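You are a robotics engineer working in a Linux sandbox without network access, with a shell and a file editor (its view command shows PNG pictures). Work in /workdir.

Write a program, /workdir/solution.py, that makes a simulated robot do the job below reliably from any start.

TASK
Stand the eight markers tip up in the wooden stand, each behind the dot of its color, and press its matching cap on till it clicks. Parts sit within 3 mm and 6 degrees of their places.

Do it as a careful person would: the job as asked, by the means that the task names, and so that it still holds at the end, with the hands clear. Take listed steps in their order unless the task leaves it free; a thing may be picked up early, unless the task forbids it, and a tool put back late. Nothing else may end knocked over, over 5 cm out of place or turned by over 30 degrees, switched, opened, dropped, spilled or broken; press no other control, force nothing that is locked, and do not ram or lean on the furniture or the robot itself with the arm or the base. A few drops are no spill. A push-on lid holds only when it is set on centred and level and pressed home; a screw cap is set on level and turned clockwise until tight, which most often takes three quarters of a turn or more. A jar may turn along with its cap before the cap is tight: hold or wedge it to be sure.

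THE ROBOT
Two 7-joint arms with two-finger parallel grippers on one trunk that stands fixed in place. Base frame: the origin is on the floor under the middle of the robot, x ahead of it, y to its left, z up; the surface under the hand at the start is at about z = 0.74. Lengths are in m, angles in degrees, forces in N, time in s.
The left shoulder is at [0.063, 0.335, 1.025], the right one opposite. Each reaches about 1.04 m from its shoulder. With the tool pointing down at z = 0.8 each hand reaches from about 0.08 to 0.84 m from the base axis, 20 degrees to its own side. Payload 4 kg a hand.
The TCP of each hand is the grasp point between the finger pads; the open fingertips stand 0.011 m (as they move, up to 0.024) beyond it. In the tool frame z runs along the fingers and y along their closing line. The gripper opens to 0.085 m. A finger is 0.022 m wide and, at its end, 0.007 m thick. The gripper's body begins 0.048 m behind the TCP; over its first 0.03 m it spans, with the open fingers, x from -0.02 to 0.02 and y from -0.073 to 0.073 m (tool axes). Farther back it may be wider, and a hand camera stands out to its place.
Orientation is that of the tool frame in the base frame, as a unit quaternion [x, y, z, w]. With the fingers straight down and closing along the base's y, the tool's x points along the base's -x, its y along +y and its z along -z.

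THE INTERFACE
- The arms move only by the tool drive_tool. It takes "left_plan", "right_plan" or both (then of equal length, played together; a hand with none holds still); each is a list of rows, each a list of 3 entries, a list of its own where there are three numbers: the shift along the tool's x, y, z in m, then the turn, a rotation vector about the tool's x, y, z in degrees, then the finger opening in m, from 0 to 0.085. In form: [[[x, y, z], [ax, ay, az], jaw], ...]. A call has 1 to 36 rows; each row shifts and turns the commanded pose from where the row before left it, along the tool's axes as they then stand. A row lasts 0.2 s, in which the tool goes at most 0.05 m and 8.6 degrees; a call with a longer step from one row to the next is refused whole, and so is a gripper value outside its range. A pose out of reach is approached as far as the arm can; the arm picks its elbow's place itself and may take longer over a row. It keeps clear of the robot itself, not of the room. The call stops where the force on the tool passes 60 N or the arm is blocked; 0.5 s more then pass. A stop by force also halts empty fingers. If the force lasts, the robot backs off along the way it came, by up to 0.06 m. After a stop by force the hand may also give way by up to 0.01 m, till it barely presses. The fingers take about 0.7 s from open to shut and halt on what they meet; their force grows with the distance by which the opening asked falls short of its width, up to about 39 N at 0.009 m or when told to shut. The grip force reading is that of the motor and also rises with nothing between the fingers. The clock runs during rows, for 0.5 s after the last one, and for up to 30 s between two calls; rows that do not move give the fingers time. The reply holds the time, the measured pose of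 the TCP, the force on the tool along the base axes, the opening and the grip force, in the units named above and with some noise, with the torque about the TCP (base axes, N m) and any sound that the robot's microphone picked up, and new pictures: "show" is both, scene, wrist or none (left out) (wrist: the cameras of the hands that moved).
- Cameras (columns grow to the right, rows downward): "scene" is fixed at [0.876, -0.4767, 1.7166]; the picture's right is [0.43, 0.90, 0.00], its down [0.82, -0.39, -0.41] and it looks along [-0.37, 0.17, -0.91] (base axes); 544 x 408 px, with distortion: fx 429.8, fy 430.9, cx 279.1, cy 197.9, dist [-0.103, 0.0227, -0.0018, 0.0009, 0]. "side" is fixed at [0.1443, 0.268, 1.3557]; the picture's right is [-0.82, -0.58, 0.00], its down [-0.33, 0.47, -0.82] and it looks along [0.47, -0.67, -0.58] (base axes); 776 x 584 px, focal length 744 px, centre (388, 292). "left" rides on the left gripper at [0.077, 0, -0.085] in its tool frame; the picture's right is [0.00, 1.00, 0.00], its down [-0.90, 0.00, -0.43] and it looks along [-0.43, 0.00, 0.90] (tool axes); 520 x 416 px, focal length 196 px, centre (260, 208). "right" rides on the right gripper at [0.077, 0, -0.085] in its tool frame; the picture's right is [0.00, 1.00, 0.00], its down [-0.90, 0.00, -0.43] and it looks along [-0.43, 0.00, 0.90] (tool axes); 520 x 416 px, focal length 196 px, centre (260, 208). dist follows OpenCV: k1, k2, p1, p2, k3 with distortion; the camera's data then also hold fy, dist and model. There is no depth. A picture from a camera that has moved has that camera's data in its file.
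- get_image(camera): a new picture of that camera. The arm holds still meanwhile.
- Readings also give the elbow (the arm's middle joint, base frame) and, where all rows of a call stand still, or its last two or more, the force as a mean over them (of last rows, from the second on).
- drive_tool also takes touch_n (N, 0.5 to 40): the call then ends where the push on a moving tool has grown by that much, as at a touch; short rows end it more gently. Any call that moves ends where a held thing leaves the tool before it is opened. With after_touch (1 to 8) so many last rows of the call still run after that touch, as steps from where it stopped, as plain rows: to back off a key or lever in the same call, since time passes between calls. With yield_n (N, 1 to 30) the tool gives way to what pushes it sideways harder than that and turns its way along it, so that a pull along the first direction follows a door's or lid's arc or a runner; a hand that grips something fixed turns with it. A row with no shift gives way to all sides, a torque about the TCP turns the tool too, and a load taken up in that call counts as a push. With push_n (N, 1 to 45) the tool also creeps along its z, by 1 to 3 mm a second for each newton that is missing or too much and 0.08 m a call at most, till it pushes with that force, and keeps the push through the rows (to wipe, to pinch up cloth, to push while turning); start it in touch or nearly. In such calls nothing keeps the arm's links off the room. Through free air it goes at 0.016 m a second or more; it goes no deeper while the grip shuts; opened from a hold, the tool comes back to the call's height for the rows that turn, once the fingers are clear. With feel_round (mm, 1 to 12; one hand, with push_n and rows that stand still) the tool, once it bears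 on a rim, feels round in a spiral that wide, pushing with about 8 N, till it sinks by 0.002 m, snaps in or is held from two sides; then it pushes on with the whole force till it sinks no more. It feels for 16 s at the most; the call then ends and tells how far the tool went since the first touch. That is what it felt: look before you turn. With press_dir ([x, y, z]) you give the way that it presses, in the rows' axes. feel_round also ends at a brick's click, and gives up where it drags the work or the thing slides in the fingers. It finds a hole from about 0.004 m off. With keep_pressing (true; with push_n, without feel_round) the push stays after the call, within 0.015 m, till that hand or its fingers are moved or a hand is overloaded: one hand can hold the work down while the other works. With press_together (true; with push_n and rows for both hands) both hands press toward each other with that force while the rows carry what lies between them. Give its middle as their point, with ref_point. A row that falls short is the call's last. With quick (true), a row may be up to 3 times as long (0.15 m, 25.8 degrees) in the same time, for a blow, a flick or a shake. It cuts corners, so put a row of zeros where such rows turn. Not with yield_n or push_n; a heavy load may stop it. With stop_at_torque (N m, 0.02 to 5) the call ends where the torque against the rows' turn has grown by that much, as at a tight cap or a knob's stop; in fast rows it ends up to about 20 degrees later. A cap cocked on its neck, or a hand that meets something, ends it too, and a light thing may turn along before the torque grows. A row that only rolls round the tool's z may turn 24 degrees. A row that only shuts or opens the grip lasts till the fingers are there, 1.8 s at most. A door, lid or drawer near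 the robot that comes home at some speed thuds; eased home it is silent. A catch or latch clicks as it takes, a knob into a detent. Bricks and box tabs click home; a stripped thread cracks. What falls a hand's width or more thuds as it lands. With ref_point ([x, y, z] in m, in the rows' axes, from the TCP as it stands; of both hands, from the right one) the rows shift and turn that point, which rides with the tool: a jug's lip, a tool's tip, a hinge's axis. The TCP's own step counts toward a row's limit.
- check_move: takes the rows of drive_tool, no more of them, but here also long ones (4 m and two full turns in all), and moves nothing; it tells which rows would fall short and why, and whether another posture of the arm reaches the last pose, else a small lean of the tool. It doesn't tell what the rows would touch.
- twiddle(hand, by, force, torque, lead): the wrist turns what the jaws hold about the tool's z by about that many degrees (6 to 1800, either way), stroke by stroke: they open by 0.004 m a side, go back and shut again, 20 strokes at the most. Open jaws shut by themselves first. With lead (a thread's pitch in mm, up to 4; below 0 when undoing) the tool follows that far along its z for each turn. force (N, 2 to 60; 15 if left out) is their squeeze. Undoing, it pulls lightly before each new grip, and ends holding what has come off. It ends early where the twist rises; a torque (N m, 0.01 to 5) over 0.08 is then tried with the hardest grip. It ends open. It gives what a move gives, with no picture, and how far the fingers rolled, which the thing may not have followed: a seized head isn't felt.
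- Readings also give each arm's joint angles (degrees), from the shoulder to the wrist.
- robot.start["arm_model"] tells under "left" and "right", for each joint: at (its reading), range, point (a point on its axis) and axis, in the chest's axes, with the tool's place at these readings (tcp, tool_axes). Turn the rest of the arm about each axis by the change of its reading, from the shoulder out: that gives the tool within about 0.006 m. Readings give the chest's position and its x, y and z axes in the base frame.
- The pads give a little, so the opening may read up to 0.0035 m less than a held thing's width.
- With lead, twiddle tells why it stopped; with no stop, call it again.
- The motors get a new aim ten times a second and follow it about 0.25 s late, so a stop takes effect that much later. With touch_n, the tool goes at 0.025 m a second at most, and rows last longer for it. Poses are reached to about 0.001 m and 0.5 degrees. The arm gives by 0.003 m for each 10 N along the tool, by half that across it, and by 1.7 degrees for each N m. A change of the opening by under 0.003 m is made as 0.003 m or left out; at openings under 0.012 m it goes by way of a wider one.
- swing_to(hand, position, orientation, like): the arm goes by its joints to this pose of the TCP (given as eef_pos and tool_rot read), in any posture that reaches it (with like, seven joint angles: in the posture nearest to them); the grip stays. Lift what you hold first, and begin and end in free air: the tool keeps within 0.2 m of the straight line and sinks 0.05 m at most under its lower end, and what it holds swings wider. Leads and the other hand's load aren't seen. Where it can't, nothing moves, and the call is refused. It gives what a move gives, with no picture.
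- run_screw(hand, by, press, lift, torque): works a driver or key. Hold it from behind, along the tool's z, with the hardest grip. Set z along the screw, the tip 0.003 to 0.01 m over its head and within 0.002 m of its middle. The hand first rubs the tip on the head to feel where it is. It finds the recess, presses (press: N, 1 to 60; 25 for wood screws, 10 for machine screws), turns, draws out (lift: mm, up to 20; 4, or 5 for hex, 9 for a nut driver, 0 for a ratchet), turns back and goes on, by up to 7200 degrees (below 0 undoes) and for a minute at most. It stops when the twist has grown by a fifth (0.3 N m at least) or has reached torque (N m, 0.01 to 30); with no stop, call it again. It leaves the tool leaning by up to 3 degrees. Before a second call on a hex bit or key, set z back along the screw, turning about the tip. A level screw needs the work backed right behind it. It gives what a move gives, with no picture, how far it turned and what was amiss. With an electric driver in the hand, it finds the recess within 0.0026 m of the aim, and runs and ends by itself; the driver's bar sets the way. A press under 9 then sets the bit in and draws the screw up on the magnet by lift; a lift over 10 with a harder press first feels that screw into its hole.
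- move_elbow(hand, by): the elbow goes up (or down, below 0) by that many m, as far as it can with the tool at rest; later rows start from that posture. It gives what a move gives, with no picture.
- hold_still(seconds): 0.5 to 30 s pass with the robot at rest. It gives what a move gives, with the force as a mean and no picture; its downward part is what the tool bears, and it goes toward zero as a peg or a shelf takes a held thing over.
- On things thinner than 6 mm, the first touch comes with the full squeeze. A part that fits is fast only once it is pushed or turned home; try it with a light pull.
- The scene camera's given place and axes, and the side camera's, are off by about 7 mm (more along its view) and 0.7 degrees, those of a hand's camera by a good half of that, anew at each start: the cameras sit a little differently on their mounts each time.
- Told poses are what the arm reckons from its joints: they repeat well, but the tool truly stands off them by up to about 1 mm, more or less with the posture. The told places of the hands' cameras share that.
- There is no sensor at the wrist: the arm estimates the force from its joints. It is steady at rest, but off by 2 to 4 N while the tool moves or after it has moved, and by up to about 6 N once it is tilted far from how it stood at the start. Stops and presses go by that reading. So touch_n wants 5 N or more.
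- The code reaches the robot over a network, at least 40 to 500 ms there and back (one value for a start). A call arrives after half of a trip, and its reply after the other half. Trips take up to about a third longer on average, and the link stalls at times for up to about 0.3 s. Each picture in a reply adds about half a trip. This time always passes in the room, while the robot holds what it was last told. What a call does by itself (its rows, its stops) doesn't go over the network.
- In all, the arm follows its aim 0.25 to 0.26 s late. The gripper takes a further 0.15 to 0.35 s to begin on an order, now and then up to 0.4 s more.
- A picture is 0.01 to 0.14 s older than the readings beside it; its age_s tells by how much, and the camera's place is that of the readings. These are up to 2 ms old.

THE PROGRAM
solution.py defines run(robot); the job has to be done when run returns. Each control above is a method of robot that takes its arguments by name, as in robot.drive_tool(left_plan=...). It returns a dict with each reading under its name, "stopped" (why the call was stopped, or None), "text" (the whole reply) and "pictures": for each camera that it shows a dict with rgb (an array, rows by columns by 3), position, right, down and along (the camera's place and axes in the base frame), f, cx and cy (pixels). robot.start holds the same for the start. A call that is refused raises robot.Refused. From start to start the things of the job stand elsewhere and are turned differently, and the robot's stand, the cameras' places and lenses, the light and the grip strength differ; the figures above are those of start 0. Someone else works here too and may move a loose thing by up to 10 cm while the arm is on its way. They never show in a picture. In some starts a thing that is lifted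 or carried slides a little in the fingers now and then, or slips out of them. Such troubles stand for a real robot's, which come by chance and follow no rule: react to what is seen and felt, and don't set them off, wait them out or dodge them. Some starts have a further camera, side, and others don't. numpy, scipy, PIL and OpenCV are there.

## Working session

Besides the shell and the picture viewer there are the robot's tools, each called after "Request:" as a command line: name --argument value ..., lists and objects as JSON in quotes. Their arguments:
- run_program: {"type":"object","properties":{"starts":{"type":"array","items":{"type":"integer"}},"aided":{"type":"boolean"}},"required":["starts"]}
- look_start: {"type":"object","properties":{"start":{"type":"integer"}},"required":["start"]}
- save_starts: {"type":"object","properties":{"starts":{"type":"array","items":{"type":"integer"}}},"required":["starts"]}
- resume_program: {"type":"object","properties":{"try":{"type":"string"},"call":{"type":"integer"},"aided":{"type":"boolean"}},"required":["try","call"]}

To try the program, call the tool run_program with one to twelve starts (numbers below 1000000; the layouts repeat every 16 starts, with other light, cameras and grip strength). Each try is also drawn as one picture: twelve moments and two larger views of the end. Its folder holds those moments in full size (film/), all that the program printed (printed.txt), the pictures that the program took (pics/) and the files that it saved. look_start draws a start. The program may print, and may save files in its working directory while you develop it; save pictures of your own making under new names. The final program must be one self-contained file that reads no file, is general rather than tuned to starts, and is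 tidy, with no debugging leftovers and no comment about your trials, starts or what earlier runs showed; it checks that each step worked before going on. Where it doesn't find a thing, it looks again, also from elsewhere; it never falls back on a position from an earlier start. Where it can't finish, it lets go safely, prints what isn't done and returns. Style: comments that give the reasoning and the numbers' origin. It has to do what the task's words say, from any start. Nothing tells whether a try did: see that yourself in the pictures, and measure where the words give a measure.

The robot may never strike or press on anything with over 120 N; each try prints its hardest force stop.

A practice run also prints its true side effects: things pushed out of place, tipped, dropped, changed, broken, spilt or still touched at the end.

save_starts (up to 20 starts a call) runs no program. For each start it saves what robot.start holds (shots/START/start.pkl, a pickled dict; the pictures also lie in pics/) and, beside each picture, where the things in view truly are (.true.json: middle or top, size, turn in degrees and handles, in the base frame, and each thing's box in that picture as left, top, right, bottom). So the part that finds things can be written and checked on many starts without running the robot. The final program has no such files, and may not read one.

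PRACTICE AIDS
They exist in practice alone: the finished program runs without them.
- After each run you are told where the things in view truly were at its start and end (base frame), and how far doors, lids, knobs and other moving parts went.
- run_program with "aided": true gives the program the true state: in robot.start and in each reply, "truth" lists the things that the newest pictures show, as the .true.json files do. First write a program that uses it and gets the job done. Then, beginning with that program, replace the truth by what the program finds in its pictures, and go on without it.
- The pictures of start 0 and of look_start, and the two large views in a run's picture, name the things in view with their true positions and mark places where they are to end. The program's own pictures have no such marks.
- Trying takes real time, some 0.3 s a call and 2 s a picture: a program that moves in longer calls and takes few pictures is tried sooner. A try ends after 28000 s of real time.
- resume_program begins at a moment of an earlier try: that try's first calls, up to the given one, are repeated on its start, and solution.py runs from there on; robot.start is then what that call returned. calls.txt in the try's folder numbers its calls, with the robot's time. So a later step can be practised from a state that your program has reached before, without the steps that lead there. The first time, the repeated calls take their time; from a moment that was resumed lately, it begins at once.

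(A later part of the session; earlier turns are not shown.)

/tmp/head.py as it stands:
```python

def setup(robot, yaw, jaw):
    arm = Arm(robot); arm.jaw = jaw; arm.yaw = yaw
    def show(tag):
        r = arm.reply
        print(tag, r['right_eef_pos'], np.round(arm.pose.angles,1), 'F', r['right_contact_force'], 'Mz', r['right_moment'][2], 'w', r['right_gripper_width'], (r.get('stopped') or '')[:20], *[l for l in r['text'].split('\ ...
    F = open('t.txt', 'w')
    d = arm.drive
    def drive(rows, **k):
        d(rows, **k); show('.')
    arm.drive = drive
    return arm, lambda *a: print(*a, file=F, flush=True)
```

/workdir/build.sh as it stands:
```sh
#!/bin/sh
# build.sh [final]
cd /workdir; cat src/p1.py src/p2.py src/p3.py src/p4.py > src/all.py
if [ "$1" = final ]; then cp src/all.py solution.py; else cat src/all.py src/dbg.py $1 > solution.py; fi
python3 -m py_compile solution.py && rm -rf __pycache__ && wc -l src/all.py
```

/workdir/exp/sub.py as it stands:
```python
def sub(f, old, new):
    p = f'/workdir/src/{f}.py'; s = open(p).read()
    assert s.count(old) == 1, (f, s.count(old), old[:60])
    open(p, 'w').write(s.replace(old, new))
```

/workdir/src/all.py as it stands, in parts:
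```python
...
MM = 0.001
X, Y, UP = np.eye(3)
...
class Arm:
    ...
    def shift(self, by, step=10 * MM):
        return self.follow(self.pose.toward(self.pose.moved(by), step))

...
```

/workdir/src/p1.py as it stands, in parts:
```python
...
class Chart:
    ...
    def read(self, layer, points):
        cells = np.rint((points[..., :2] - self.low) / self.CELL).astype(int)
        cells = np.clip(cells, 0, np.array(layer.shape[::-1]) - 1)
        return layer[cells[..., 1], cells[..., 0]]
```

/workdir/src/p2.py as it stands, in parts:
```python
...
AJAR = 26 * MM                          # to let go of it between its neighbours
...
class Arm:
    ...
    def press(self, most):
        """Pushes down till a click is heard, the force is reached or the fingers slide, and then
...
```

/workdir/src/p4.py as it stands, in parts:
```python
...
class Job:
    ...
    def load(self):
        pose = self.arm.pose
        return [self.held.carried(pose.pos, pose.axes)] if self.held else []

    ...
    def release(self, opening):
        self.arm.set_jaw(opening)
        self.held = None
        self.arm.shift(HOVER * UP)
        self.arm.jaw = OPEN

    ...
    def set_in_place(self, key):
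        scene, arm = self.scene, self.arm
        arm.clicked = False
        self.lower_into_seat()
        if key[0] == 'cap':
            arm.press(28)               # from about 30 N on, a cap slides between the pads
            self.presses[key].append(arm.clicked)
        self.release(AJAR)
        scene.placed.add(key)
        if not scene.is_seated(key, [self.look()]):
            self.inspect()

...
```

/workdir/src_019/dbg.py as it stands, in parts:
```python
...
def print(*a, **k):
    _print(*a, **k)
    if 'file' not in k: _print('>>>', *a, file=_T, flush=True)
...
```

Request:
resume_program --try "020_start206" --call 531 --aided true

```text
start 206: the program ran to its end; ended at 948 s after 30 calls; force stops 0; side effects: marker green cap is still touched; picture: runs/029_start206/film.png
truly, at the start (base frame, m): marker stand middle [0.56, -0.377, 0.756], turned 94.0 degrees; red marker middle [0.593, -0.108, 0.76], turned -90.0 degrees; orange marker middle [0.593, -0.611, 0.76], turned -90.0 degrees; yellow marker middle [0.593, -0.014, 0.76], turned -90.0 degrees; green marker middle [0.593, -0.155, 0.76], turned -90.0 degrees; blue marker middle [0.593, -0.658, 0.76], turned -90.0 degrees; purple marker middle [0.593, -0.061, 0.76], turned -90.0 degrees; brown marker middle [0.593, -0.705, 0.76], turned -90.0 degrees; black marker middle [0.593, -0.564, 0.76], turned -90.0 degrees; red marker cap middle [0.629, -0.453, 0.759], turned -98.0 degrees; orange marker cap middle [0.663, -0.226, 0.759], turned -126.0 degrees; yellow marker cap middle [0.673, -0.346, 0.759], turned -72.0 degrees; green marker cap middle [0.69, -0.584, 0.749], turned 171.0 degrees; blue marker cap middle [0.681, -0.159, 0.749], turned -7.0 degrees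; purple marker cap middle [0.7, -0.434, 0.759], turned -110.0 degrees; brown marker cap middle [0.675, -0.299, 0.759], turned -118.0 degrees
truly, at the end (base frame, m): marker stand middle [0.561, -0.377, 0.756], turned 94.0 degrees; red marker middle [0.562, -0.503, 0.807], turned -32.0 degrees; orange marker middle [0.56, -0.467, 0.807], turned -61.0 degrees; yellow marker middle [0.557, -0.432, 0.807], turned -76.0 degrees; green marker middle [0.554, -0.396, 0.807], turned -33.0 degrees; blue marker middle [0.551, -0.36, 0.807], turned -65.0 degrees; purple marker middle [0.548, -0.324, 0.807], turned -61.0 degrees; brown marker middle [0.545, -0.288, 0.807], turned -19.0 degrees; black marker middle [0.543, -0.253, 0.807], turned -20.0 degrees; red marker cap middle [0.629, -0.453, 0.759], turned -98.0 degrees; orange marker cap middle [0.663, -0.226, 0.759], turned -126.0 degrees; yellow marker cap middle [0.673, -0.346, 0.759], turned -72.0 degrees; green marker cap middle [0.555, -0.395, 0.862], turned -75.0 degrees; blue marker cap middle [0.551, -0.36, 0.86], turned -92.0 degrees; purple marker cap middle [0.548, -0.324, 0.86], turned -126.0 degrees; brown marker cap middle [0.545, -0.288, 0.86], turned -135.0 degrees
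after 7.6 clicked False [([0.554, -0.395, 0.807], -34.0, 0), ([0.554, -0.395, 0.872], -74.0, 1)]
after 14.8 clicked False [([0.554, -0.395, 0.807], -34.0, 0), ([0.554, -0.395, 0.871], -74.0, 1)]
after 19.8 clicked False [([0.554, -0.396, 0.807], -34.0, 0), ([0.554, -0.395, 0.872], -74.0, 1)]
after 22.1 clicked False [([0.554, -0.395, 0.807], -33.0, 0), ([0.555, -0.395, 0.872], -75.0, 1)]
after 23.2 clicked False [([0.554, -0.396, 0.807], -33.0, 0), ([0.555, -0.395, 0.874], -75.0, 2)]
```

```bash
cd /workdir && cat runs/029*/t.txt
```

```text
. [0.5539, -0.396, 0.8848] [59.7 -0.7 -0. ] F [0.3, -0.6, 7.6] Mz -0.09 w 0.018 
. [0.5531, -0.3964, 0.8959] [59.8 -0.9  0.1] F [1.0, 0.1, -1.2] Mz -0.23 w 0.018 
. [0.5543, -0.3963, 0.8851] [59.7 -0.7  0.1] F [1.6, -0.2, 3.7] Mz 0.05 w 0.018 
. [0.5546, -0.3964, 0.8849] [59.7 -0.7 -0.1] F [1.7, 0.3, 9.0] Mz -0.03 w 0.018 
. [0.555, -0.3967, 0.8847] [59.7 -0.6 -0.2] F [1.4, 0.7, 14.8] Mz -0.03 w 0.018 
. [0.5535, -0.3958, 0.8948] [59.8 -0.8  0. ] F [2.1, 0.2, -1.0] Mz -0.12 w 0.018 
. [0.5546, -0.3966, 0.8852] [59.7 -0.8  0. ] F [1.4, 0.7, 3.7] Mz 0.02 w 0.018 
. [0.5555, -0.3966, 0.8847] [59.7 -0.7  0.1] F [1.2, 0.8, 9.0] Mz -0.02 w 0.018 
. [0.5552, -0.3965, 0.8845] [59.7 -0.6 -0.1] F [1.5, 1.0, 14.5] Mz -0.07 w 0.018 
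. [0.5557, -0.3976, 0.8845] [59.7 -0.5 -0.2] F [0.7, 1.1, 19.8] Mz -0.04 w 0.018 
. [0.5538, -0.3967, 0.896] [59.8 -0.9  0.1] F [1.1, 0.2, -0.2] Mz -0.33 w 0.018 
. [0.5545, -0.3966, 0.885] [59.3 -0.1  0.2] F [0.0, -0.4, 2.4] Mz 0.04 w 0.018 
. [0.5548, -0.3963, 0.8848] [59.3 -0.1  0.1] F [0.0, -0.5, 6.2] Mz -0.02 w 0.018 
. [0.5557, -0.3966, 0.8846] [59.3 -0.4  0.1] F [-0.5, 0.4, 11.5] Mz -0.06 w 0.018 
. [0.556, -0.3973, 0.8847] [59.3 -0.2 -0.1] F [-0.6, 0.3, 17.1] Mz -0.05 w 0.018 
. [0.5561, -0.3974, 0.8843] [59.3 -0.1 -0.4] F [-0.3, 0.3, 22.1] Mz -0.06 w 0.018 
. [0.5539, -0.396, 0.8954] [59.3 -0.4  0.2] F [0.6, -0.3, -1.3] Mz -0.16 w 0.018 
. [0.5549, -0.3967, 0.8845] [59.7 -0.3  0.2] F [0.5, -0.5, 4.3] Mz -0.03 w 0.018 
. [0.555, -0.397, 0.8844] [59.9 -0.4  0.1] F [0.0, -0.4, 7.8] Mz -0.07 w 0.018 
. [0.5557, -0.3965, 0.8845] [59.7 -0.4 -0. ] F [0.3, -0.4, 12.6] Mz -0.02 w 0.018 
. [0.5559, -0.3972, 0.8841] [59.9 -0.3 -0.1] F [-0.1, -0.3, 18.2] Mz -0.05 w 0.018 
. [0.5564, -0.3973, 0.8837] [59.7 -0.3 -0.3] F [0.0, -0.4, 22.6] Mz -0.03 w 0.018 
. [0.5563, -0.397, 0.8816] [59.9 -0.2 -0.3] F [0.6, 0.2, 23.2] Mz -0.12 w 0.018 
. [0.5542, -0.3963, 0.896] [59.9 -0.6  0.3] F [0.9, -0.3, -0.6] Mz -0.19 w 0.018 
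. [0.5542, -0.3963, 0.8826] [59.9 -0.9 -0.2] F [1.0, 0.5, 0.0] Mz 0.06 w 0.018 
```

```bash
cd /workdir && cat > /tmp/t.py <<'E'

def run(robot):
    arm, say = setup(robot, 60, 0)
    def truth(tag):
        print(tag, [(t['centre'], t['yaw'], t['tilt']) for t in robot.get_image(camera='scene')['truth'] if 'green' in t['name']])
    print([l for l in robot.start['text'].split('\n') if not l.startswith(('left', 'chest'))])
    truth('now'); arm.shift(30 * MM * UP); truth('lifted')
E
cat src/all.py /tmp/head.py /tmp/t.py > solution.py
```

```text
(no output)
```

Request:
resume_program --try "020_start206" --call 539 --aided true

```text
start 206: the program ran to its end; ended at 927 s after 3 calls; force stops 0; side effects: marker green cap is still touched; picture: runs/030_start206/film.png
truly, at the start (base frame, m): marker stand middle [0.56, -0.377, 0.756], turned 94.0 degrees; red marker middle [0.593, -0.108, 0.76], turned -90.0 degrees; orange marker middle [0.593, -0.611, 0.76], turned -90.0 degrees; yellow marker middle [0.593, -0.014, 0.76], turned -90.0 degrees; green marker middle [0.593, -0.155, 0.76], turned -90.0 degrees; blue marker middle [0.593, -0.658, 0.76], turned -90.0 degrees; purple marker middle [0.593, -0.061, 0.76], turned -90.0 degrees; brown marker middle [0.593, -0.705, 0.76], turned -90.0 degrees; black marker middle [0.593, -0.564, 0.76], turned -90.0 degrees; red marker cap middle [0.629, -0.453, 0.759], turned -98.0 degrees; orange marker cap middle [0.663, -0.226, 0.759], turned -126.0 degrees; yellow marker cap middle [0.673, -0.346, 0.759], turned -72.0 degrees; green marker cap middle [0.69, -0.584, 0.749], turned 171.0 degrees; blue marker cap middle [0.681, -0.159, 0.749], turned -7.0 degrees; purple marker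 cap middle [0.7, -0.434, 0.759], turned -110.0 degrees; brown marker cap middle [0.675, -0.299, 0.759], turned -118.0 degrees
truly, at the end (base frame, m): marker stand middle [0.56, -0.377, 0.756], turned 94.0 degrees; red marker middle [0.562, -0.503, 0.807], turned -32.0 degrees; orange marker middle [0.56, -0.467, 0.807], turned -61.0 degrees; yellow marker middle [0.557, -0.432, 0.807], turned -76.0 degrees; green marker middle [0.554, -0.396, 0.807], turned -33.0 degrees; blue marker middle [0.551, -0.36, 0.807], turned -65.0 degrees; purple marker middle [0.548, -0.324, 0.807], turned -61.0 degrees; brown marker middle [0.545, -0.288, 0.807], turned -19.0 degrees; black marker middle [0.543, -0.253, 0.807], turned -20.0 degrees; red marker cap middle [0.629, -0.453, 0.759], turned -98.0 degrees; orange marker cap middle [0.663, -0.226, 0.759], turned -126.0 degrees; yellow marker cap middle [0.673, -0.346, 0.759], turned -72.0 degrees; green marker cap middle [0.554, -0.395, 0.876], turned -75.0 degrees; blue marker cap middle [0.551, -0.36, 0.86], turned -92.0 degrees; purple marker cap middle [0.548, -0.324, 0.86], turned -126.0 degrees; brown marker cap middle [0.545, -0.288, 0.86], turned -135.0 degrees
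['time_s: 925.0', 'right_eef_pos: [0.5562, -0.3975, 0.8736]', 'right_tool_rot: [-0.499, 0.866, -0.006, -0.001]', 'right_contact_force: [0.5, 0.2, 25.0]', 'right_moment: [0.1, 0.17, -0.1]', 'right_gripper_width: 0.018', 'right_grasp_force: 36.2', 'right_joint angles: [29.5, 51.5, 68.9, 91.9, -49.8, 71.9, -71.7]', 'right_elbow: [0.354, -0.1741, 1.2819]', "right joints allow a turn about the tool's z of: [110.0, -340.0]"]
now [([0.556, -0.396, 0.807], -34.0, 2), ([0.557, -0.396, 0.86], -75.0, 1)]
lifted [([0.554, -0.396, 0.807], -33.0, 0), ([0.554, -0.395, 0.876], -75.0, 1)]
```

Request:
resume_program --try "020_start206" --call 540 --aided true

```text
start 206: the program ran to its end; ended at 928 s after 3 calls; force stops 0; side effects: marker green cap is still touched; picture: runs/031_start206/film.png
truly, at the start (base frame, m): marker stand middle [0.56, -0.377, 0.756], turned 94.0 degrees; red marker middle [0.593, -0.108, 0.76], turned -90.0 degrees; orange marker middle [0.593, -0.611, 0.76], turned -90.0 degrees; yellow marker middle [0.593, -0.014, 0.76], turned -90.0 degrees; green marker middle [0.593, -0.155, 0.76], turned -90.0 degrees; blue marker middle [0.593, -0.658, 0.76], turned -90.0 degrees; purple marker middle [0.593, -0.061, 0.76], turned -90.0 degrees; brown marker middle [0.593, -0.705, 0.76], turned -90.0 degrees; black marker middle [0.593, -0.564, 0.76], turned -90.0 degrees; red marker cap middle [0.629, -0.453, 0.759], turned -98.0 degrees; orange marker cap middle [0.663, -0.226, 0.759], turned -126.0 degrees; yellow marker cap middle [0.673, -0.346, 0.759], turned -72.0 degrees; green marker cap middle [0.69, -0.584, 0.749], turned 171.0 degrees; blue marker cap middle [0.681, -0.159, 0.749], turned -7.0 degrees; purple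 marker cap middle [0.7, -0.434, 0.759], turned -110.0 degrees; brown marker cap middle [0.675, -0.299, 0.759], turned -118.0 degrees
truly, at the end (base frame, m): marker stand middle [0.56, -0.377, 0.756], turned 94.0 degrees; red marker middle [0.562, -0.503, 0.807], turned -32.0 degrees; orange marker middle [0.56, -0.467, 0.807], turned -61.0 degrees; yellow marker middle [0.557, -0.432, 0.807], turned -76.0 degrees; green marker middle [0.554, -0.396, 0.807], turned -33.0 degrees; blue marker middle [0.551, -0.36, 0.807], turned -65.0 degrees; purple marker middle [0.548, -0.324, 0.807], turned -61.0 degrees; brown marker middle [0.545, -0.288, 0.807], turned -19.0 degrees; black marker middle [0.543, -0.253, 0.807], turned -20.0 degrees; red marker cap middle [0.629, -0.453, 0.759], turned -98.0 degrees; orange marker cap middle [0.663, -0.226, 0.759], turned -126.0 degrees; yellow marker cap middle [0.673, -0.346, 0.759], turned -72.0 degrees; green marker cap middle [0.554, -0.395, 0.889], turned -75.0 degrees; blue marker cap middle [0.551, -0.36, 0.86], turned -92.0 degrees; purple marker cap middle [0.548, -0.324, 0.86], turned -126.0 degrees; brown marker cap middle [0.545, -0.288, 0.86], turned -135.0 degrees
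['time_s: 926.0', 'right_eef_pos: [0.5533, -0.3961, 0.8744]', 'right_tool_rot: [-0.498, 0.867, -0.003, -0.005]', 'right_contact_force: [1.9, -0.4, 3.8]', 'right_moment: [0.13, 0.29, -0.11]', 'right_gripper_width: 0.018', 'right_grasp_force: 36.3', 'right_joint angles: [29.7, 51.3, 69.0, 91.9, -49.2, 72.3, -72.1]', 'right_elbow: [0.353, -0.1741, 1.2829]', "right joints allow a turn about the tool's z of: [110.0, -340.0]"]
now [([0.554, -0.395, 0.807], -33.0, 0), ([0.554, -0.395, 0.861], -75.0, 1)]
lifted [([0.554, -0.396, 0.807], -33.0, 0), ([0.554, -0.395, 0.889], -75.0, 1)]
```

```bash
cd /workdir && grep -n "press_with_fingertips" -B22 -A22 runs/014_start106/trace.txt | cut -c1-170; cat > /tmp/t.py <<'E'

def run(robot):
    print([l for l in robot.start['text'].split('\n') if not l.startswith(('left', 'chest'))])
    print([(t['centre'], t['yaw'], t['tilt']) for t in robot.get_image(camera='scene')['truth'] if 'green' in t['name']])
E
cat src/all.py /tmp/head.py /tmp/t.py > solution.py
```

```text
898-   end_brightness -> 1.4382039 
899-      #647 t1248.1 [0.3603, -0.6411, 0.7835] F [-0.2, 0.8, 0.6] w 0.032 
900-   lower_to P([ 360.7 -641.   783.1] [60.  0.  0.]) -> 0.0004 
901-set_in_place #649 [cap,yellow]
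902-   choose -> 60 
903-   go P([ 511.3 -317.9  944.5] [60.   0.5  0. ]) -> None J[45, 42, 76, 96, -42, 76, -82] t1255.9
904-   grip View150 <yellow cap [-0.  -0.  24.5] [-0.008  0.    -1.   ] q0.94> -> <yellow cap [ 0.2  0.1 24.3] [-0.011  0.    -1.   ] q0.63> err [-1.1 -0.6  0.6] tilt 0
905-   find_stand -> <wood stand [ 517.2 -371.9  771.8] [0.968 0.253 0.   ] q0.99> err [-0.8  0.1 -0.2] tilt 0 [View150]
906-   go P([ 511.3 -317.8  921.1] [60.   0.6  0. ]) -> None J[44, 43, 74, 98, -44, 73, -80] t1258.6
907-   grip View151 <yellow cap [ 0.2  0.1 24.3] [-0.011  0.    -1.   ] q0.63> -> <yellow cap [-0.1  0.1 24.1] [ 0.003 -0.    -1.   ] q0.60> err [-1.3 -0.6  0.4] tilt 0
908-   find_stand -> <wood stand [ 517.4 -371.5  772.1] [0.968 0.253 0.   ] q0.99> err [-0.6  0.5  0.1] tilt 0 [View151]
909-      #658 t1265.4 [0.5118, -0.3177, 0.8855] F [-0.1, 0.8, 6.5] w 0.0182 
910-   lower_to P([ 511.6 -317.3  882.7] [60.  -0.2  0. ]) -> 0.0028 
911-      #659 t1266.5 [0.5128, -0.3177, 0.8855] F [-0.4, -0.1, 11.7] w 0.0182 
912-      #660 t1267.6 [0.5131, -0.3187, 0.885] F [-0.5, 0.3, 17.7] w 0.0182 
913-      #661 t1268.7 [0.5142, -0.3188, 0.8846] F [-0.3, 0.3, 22.9] w 0.0182 
914-      #662 t1269.8 [0.5148, -0.3187, 0.882] F [-0.5, 0.5, 23.4] w 0.0182 
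915-      #663 t1270.8 [0.5144, -0.3189, 0.8788] F [0.2, 0.4, 23.5] w 0.0182 
916-      #664 t1271.9 [0.5145, -0.3187, 0.8763] F [0.3, -0.1, 22.6] w 0.0182 
917-      #665 t1272.8 [0.5125, -0.3179, 0.8768] F [1.3, 0.0, 6.9] w 0.0182 
918-   find_stand -> <wood stand [ 517.3 -371.8  772.2] [0.968 0.253 0.   ] q0.99> err [-0.7  0.2  0.2] tilt 0 [View152]
919-   is_seated [cap,yellow] [View152] -> True <yellow cap [ 511.8 -317.9  859.6] [0.008 0.003 1.   ] q0.92>
920:press_with_fingertips #668 [cap,yellow]
921-   go P([ 511.4 -317.5  958.2] [90.  0.  0.]) -> None J[43, 36, 68, 94, -35, 74, -58] t1280.5
922-   find_stand -> <wood stand [ 517.6 -371.8  772.1] [0.967 0.253 0.   ] q0.99> err [-0.4  0.2  0.1] tilt 0 [View153]
923-      #675 t1288.9 [0.5125, -0.3185, 0.9036] F [-0.6, 0.6, 4.6] w 0.0 
924-   lower_to P([ 511.7 -317.5  901.1] [90.  0.  0.]) -> 0.0025 
925-      #676 t1290.0 [0.5129, -0.3182, 0.9033] F [-0.6, 0.9, 9.5] w 0.0 
926-      #677 t1291.1 [0.5142, -0.3185, 0.9031] F [-1.0, 1.1, 15.0] w 0.0 
927-      #678 t1292.2 [0.5146, -0.3188, 0.9029] F [-1.5, 1.4, 20.9] w 0.0 
928-      #679 t1293.3 [0.5154, -0.319, 0.9028] F [-1.9, 1.4, 25.1] w 0.0 
929-      #680 t1294.3 [0.5154, -0.3193, 0.9018] F [-1.5, 1.3, 28.5] w 0.0  heard: snap
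930-take #682 [cap,green]
931-   choose -> G(90,0,10) 
932-   go P([ 639.1 -423.3  915.6] [90.  0.  0.]) -> None J[16, 53, 59, 67, -44, 82, -54] t1300.9
933-   find_stand -> <wood stand [ 517.7 -371.6  772.2] [0.968 0.252 0.   ] q0.99> err [-0.3  0.4  0.2] tilt 0 [View154]
934-   find -> <green cap [ 639.1 -423.6  759. ] [0. 0. 1.] q0.94> err [-0.9 -0.6  0. ] tilt 0 [View154][cap,green]
935-   end_brightness -> 1.8630315 
936-   go P([ 639.1 -423.6  838. ] [90.  0.  0.]) -> None J[16, 58, 56, 73, -47, 73, -50] t1304.3
937-   find_stand -> <wood stand [ 517.9 -371.6  772.1] [0.968 0.251 0.   ] q0.99> err [-0.1  0.4  0.1] tilt 0 [View155]
938-   find -> <green cap [ 639.2 -424.1  759. ] [0. 0. 1.] q0.95> err [-0.8 -1.1  0. ] tilt 0 [View155][cap,green]
939-   end_brightness -> 1.6620432 
940-      #689 t1309.3 [0.6389, -0.4241, 0.783] F [-0.2, 0.8, -0.5] w 0.032 
941-   lower_to P([ 639.2 -424.1  783. ] [90.  0.  0.]) -> -0.0000 
942-set_in_place #691 [cap,green]
```

Request:
resume_program --try "020_start206" --call 541 --aided true

```text
start 206: the program ran to its end; ended at 927 s after 1 calls; force stops 0; side effects: none; picture: runs/032_start206/film.png
truly, at the start (base frame, m): marker stand middle [0.56, -0.377, 0.756], turned 94.0 degrees; red marker middle [0.593, -0.108, 0.76], turned -90.0 degrees; orange marker middle [0.593, -0.611, 0.76], turned -90.0 degrees; yellow marker middle [0.593, -0.014, 0.76], turned -90.0 degrees; green marker middle [0.593, -0.155, 0.76], turned -90.0 degrees; blue marker middle [0.593, -0.658, 0.76], turned -90.0 degrees; purple marker middle [0.593, -0.061, 0.76], turned -90.0 degrees; brown marker middle [0.593, -0.705, 0.76], turned -90.0 degrees; black marker middle [0.593, -0.564, 0.76], turned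 -90.0 degrees; red marker cap middle [0.629, -0.453, 0.759], turned -98.0 degrees; orange marker cap middle [0.663, -0.226, 0.759], turned -126.0 degrees; yellow marker cap middle [0.673, -0.346, 0.759], turned -72.0 degrees; green marker cap middle [0.69, -0.584, 0.749], turned 171.0 degrees; blue marker cap middle [0.681, -0.159, 0.749], turned -7.0 degrees; purple marker cap middle [0.7, -0.434, 0.759], turned -110.0 degrees; brown marker cap middle [0.675, -0.299, 0.759], turned -118.0 degrees
truly, at the end (base frame, m): marker stand middle [0.56, -0.377, 0.756], turned 94.0 degrees; red marker middle [0.562, -0.503, 0.807], turned -32.0 degrees; orange marker middle [0.56, -0.467, 0.807], turned -61.0 degrees; yellow marker middle [0.557, -0.432, 0.807], turned -76.0 degrees; green marker middle [0.554, -0.396, 0.807], turned -33.0 degrees; blue marker middle [0.551, -0.36, 0.807], turned -65.0 degrees; purple marker middle [0.548, -0.324, 0.807], turned -61.0 degrees; brown marker middle [0.545, -0.288, 0.807], turned -19.0 degrees; black marker middle [0.543, -0.253, 0.807], turned -20.0 degrees; red marker cap middle [0.629, -0.453, 0.759], turned -98.0 degrees; orange marker cap middle [0.663, -0.226, 0.759], turned -126.0 degrees; yellow marker cap middle [0.673, -0.346, 0.759], turned -72.0 degrees; green marker cap middle [0.554, -0.396, 0.861], turned -75.0 degrees; blue marker cap middle [0.551, -0.36, 0.86], turned -92.0 degrees; purple marker cap middle [0.548, -0.324, 0.86], turned -126.0 degrees; brown marker cap middle [0.545, -0.288, 0.86], turned -135.0 degrees
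['time_s: 927.2', 'right_eef_pos: [0.5532, -0.396, 0.8724]', 'right_tool_rot: [-0.498, 0.867, -0.003, -0.005]', 'right_contact_force: [1.5, -0.8, -0.2]', 'right_mean force: [1.56, -0.61, 1.09]', 'right_moment: [0.1, 0.24, -0.22]', 'right_gripper_width: 0.0261', 'right_grasp_force: 0.1', 'right_joint angles: [29.7, 51.5, 68.8, 92.0, -49.3, 72.1, -72.0]', 'right_elbow: [0.3541, -0.1729, 1.2822]', "right joints allow a turn about the tool's z of: [110.0, -340.0]", 'heard: snap']
[([0.554, -0.396, 0.807], -33.0, 0), ([0.554, -0.396, 0.861], -75.0, 0)]
```

```bash
cd /workdir && python3 - <<'E'
exec(open('/workdir/exp/sub.py').read())
sub('p4', """            arm.press(28)               # from about 30 N on, a cap slides between the pads
            self.presses[key].append(arm.clicked)
        self.release(AJAR)
""", """            arm.press(28)               # from about 30 N on, a cap slides between the pads
        self.release(AJAR)
        self.presses[key].append(arm.clicked)           # the click may come as late as the fingers open
""")
E
./build.sh final
cat runs/*/trace.txt | grep -o "heard.*" | sort | uniq -c; ls runs/020_start208/pics/*.png | wc -l; ls runs/020_start208/pics/*.png | head -90 | xargs -n1 basename | tr '\n' ' '; ls runs/020_start208/film
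```

```text
1560 src/all.py
    315 heard: snap
     53 heard: thud
      6 heard: thud, thud
184
000_left.png 000_right.png 000_scene.png 000_side.png 004_right.png 006_right.png 009_right.png 011_right.png 014_right.png 017_right.png 020_right.png 022_right.png 025_right.png 028_right.png 030_right.png 034_right.png 049_right.png 051_right.png 054_right.png 056_right.png 059_right.png 061_right.png 064_right.png 067_right.png 069_right.png 073_right.png 081_right.png 092_right.png 103_right.png 110_right.png 112_right.png 117_right.png 130_right.png 132_right.png 134_right.png 137_right.png 139_right.png 141_right.png 143_right.png 147_right.png 157_right.png 164_right.png 166_right.png 171_right.png 181_right.png 191_right.png 200_right.png 211_right.png 220_right.png 222_right.png 230_right.png 233_right.png 235_right.png 245_right.png 252_right.png 261_right.png 263_right.png 270_right.png 273_right.png 276_right.png 285_right.png 296_right.png 304_right.png 307_right.png 314_right.png 317_right.png 319_right.png 329_right.png 339_right.png 349_right.png 351_right.png 358_right.png 362_right.png 364_right.png 373_right.png 382_right.png 392_right.png 394_right.png 400_right.png 404_right.png 406_right.png 414_right.png 423_right.png 431_right.png 433_right.png 440_right.png 443_right.png 446_right.png 455_right.png 464_right.png 00_0s.png
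01_42s.png
02_97s.png
03_137s.png
04_234s.png
05_335s.png
06_522s.png
07_718s.png
08_889s.png
09_1039s.png
10_1279s.png
11_1424s.png
```

View /workdir/runs/020_start208/film.png

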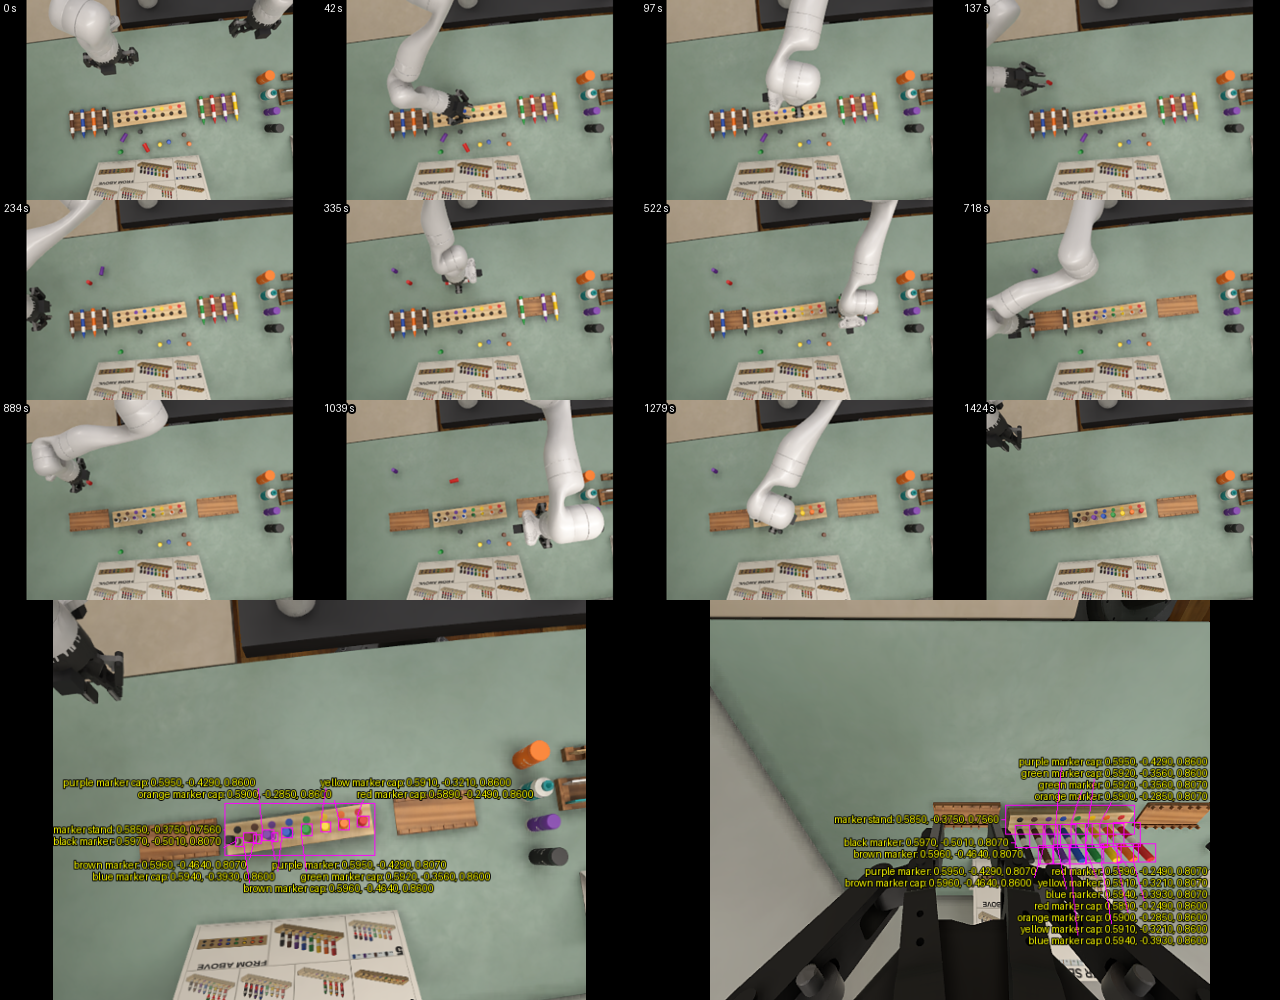

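```bash
cd /workdir && python3 - <<'E'
import glob,json,cv2,numpy as np,os
fs=sorted(glob.glob('runs/020_start208/pics/*_right.png'))
print(json.load(open(fs[20][:-3]+'json')).keys())
def mont(sel,out,cols=8):
    ims=[]
    for f in sel:
        im=cv2.imread(f)[110:330,160:360].copy(); cv2.putText(im,os.path.basename(f)[:3],(2,14),0,.5,(0,0,255),1); ims.append(im)
    while len(ims)%cols: ims.append(ims[0]*0)
    cv2.imwrite(out,np.vstack([np.hstack(ims[i:i+cols]) for i in range(0,len(ims),cols)]))
n=lambda f:int(os.path.basename(f)[:3])
mont([f for f in fs if 30<=n(f)<=235],'v/a.png')
mont([f for f in fs if 560<=n(f)<=800],'v/b.png',9)
E
```

```text
dict_keys(['position', 'right', 'down', 'along', 'f', 'cx', 'cy', 'age_s'])
```

View /workdir/v/a.png

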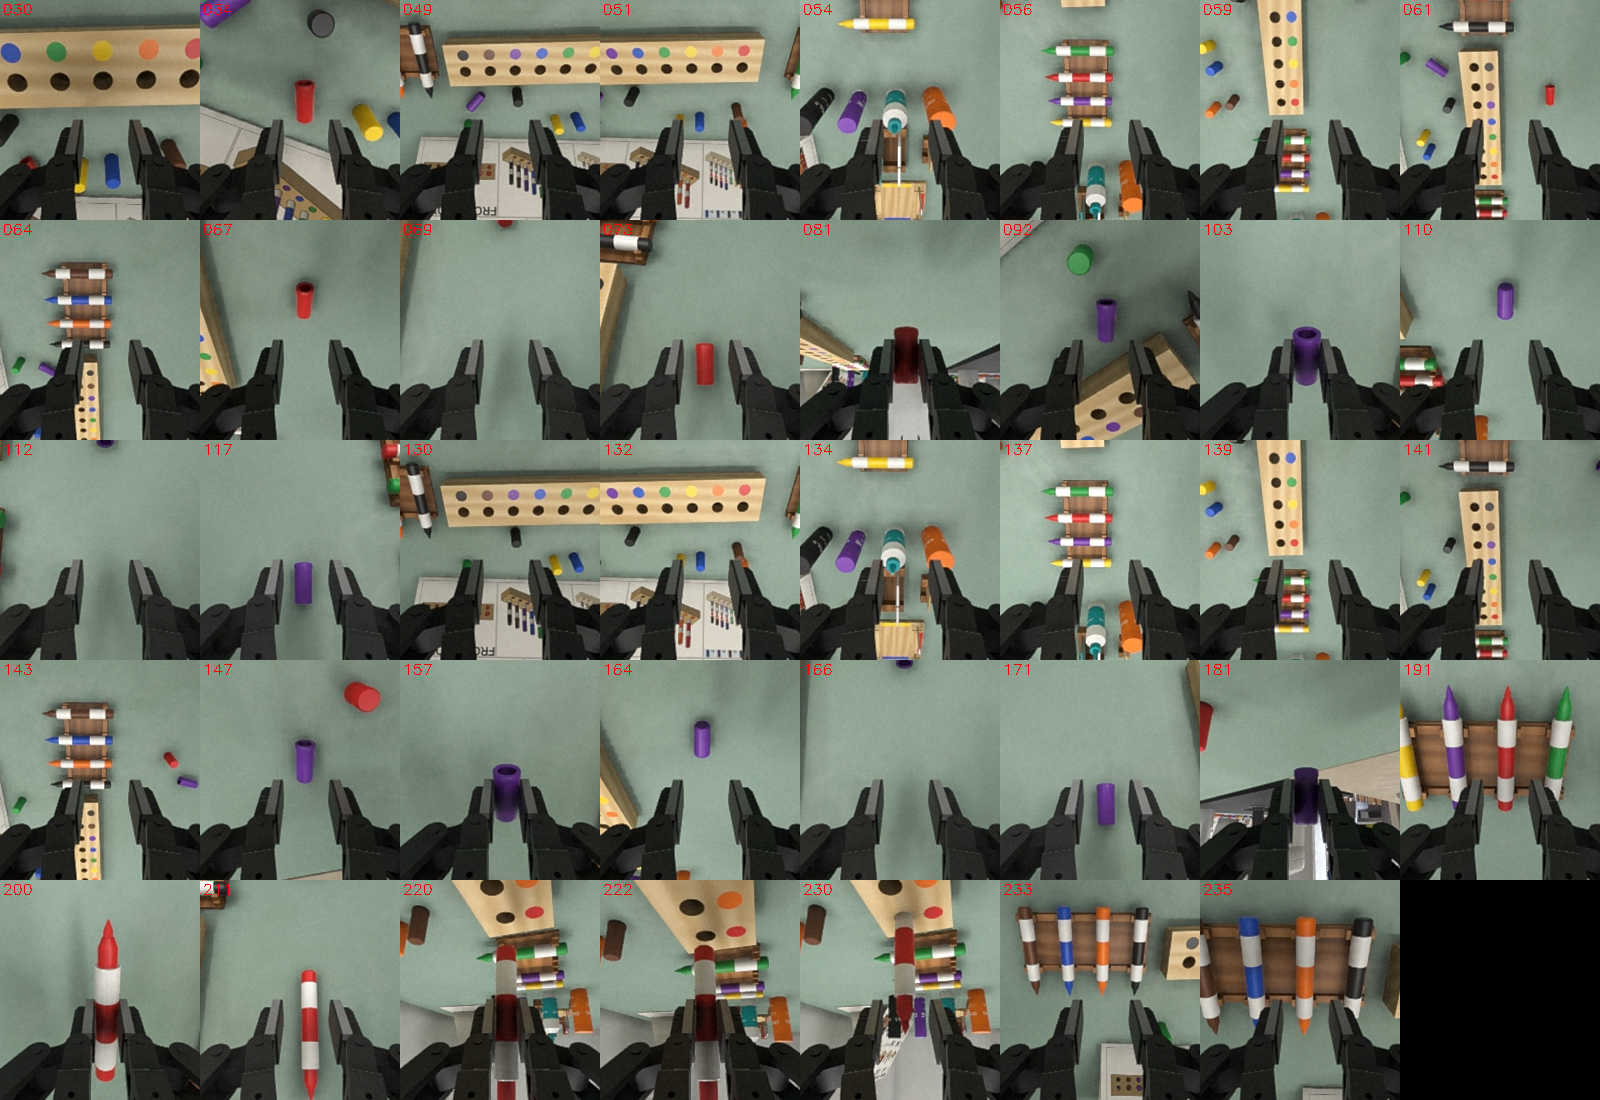

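View /workdir/v/b.png

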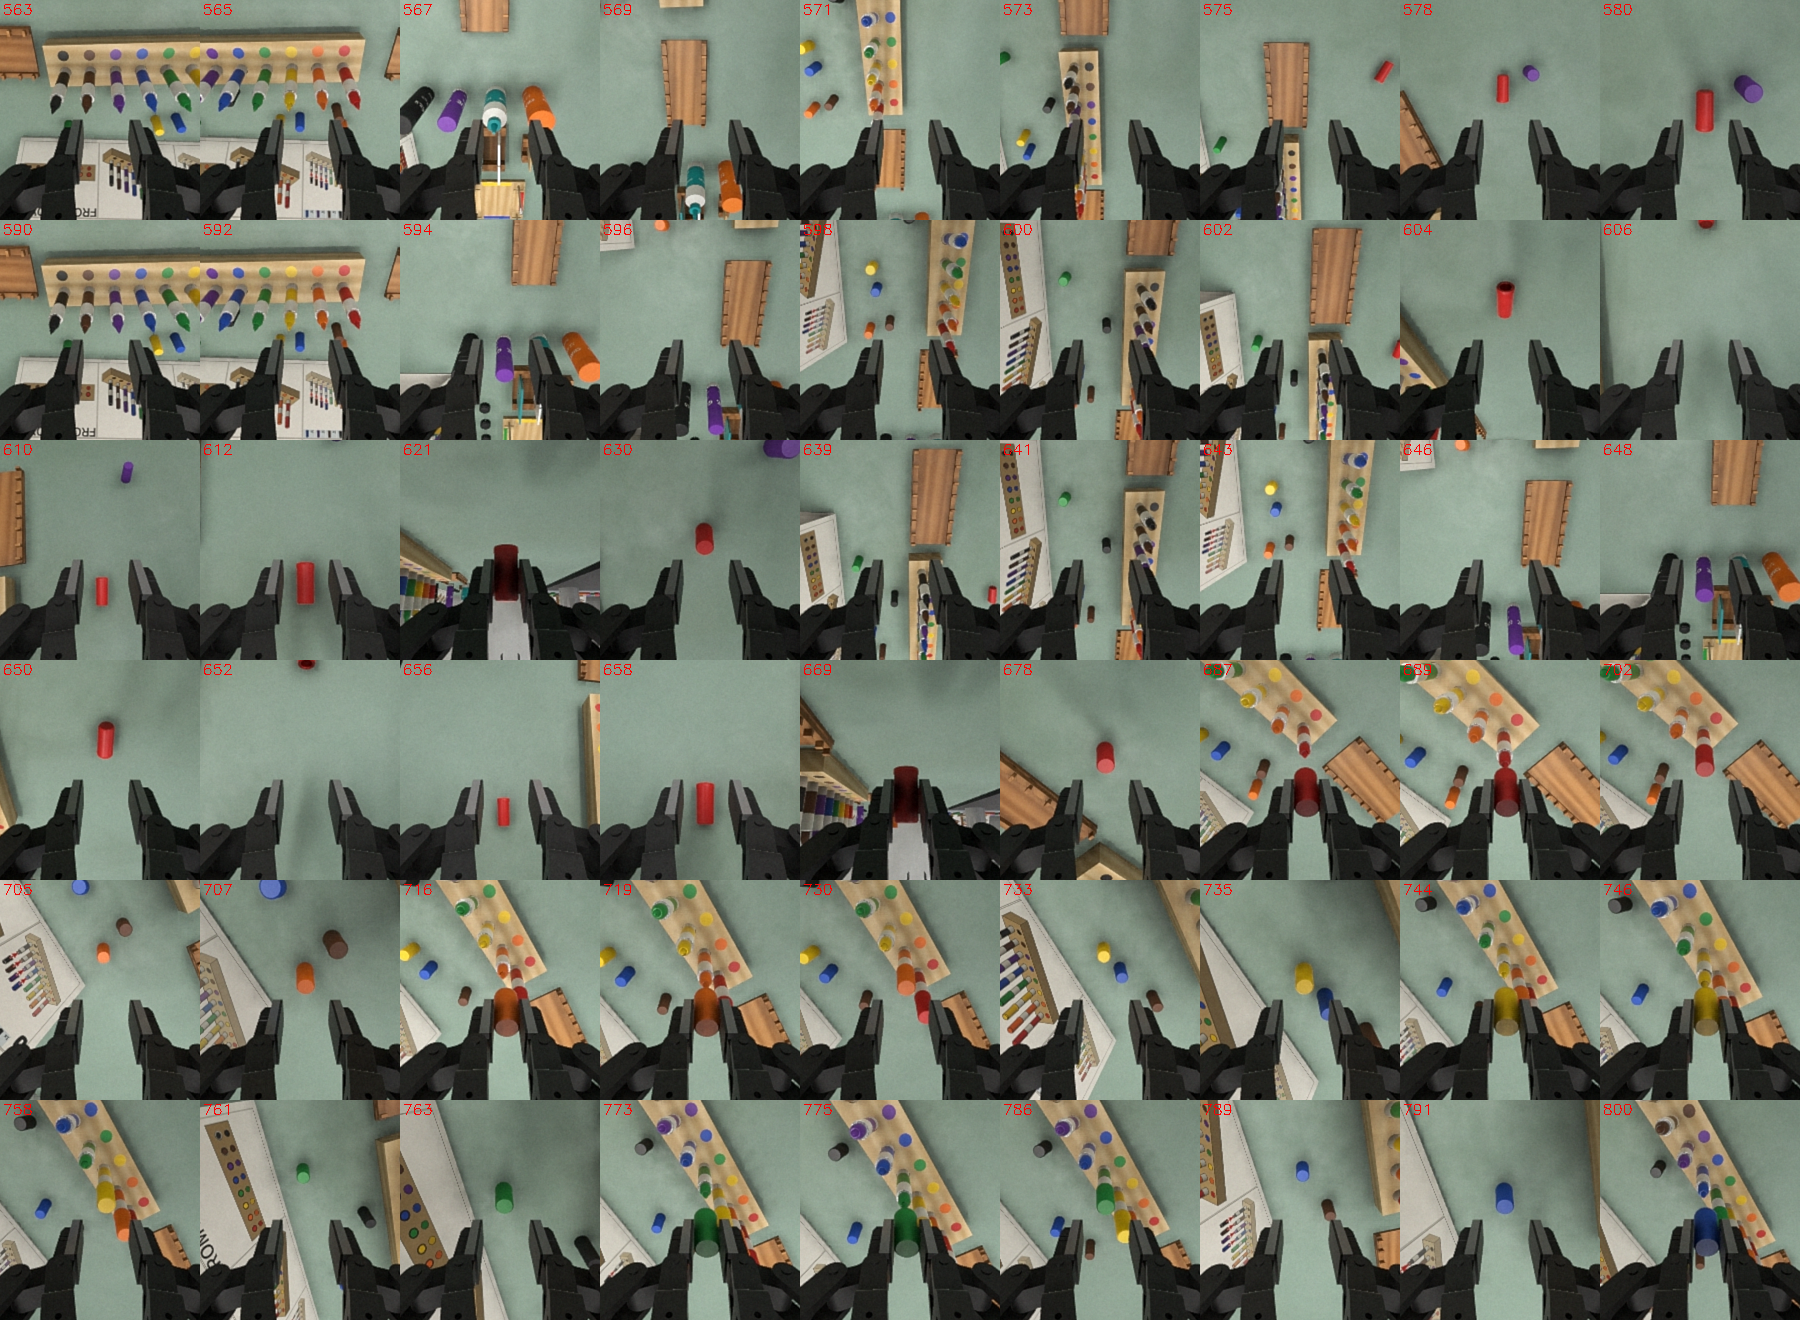

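```bash
cd /workdir && ./build.sh final && md5sum solution.py && cp solution.py exp/final_033.py
```

```text
1560 src/all.py
f4d114175820e8ca403bf9a8f5d0bfa1  solution.py
```

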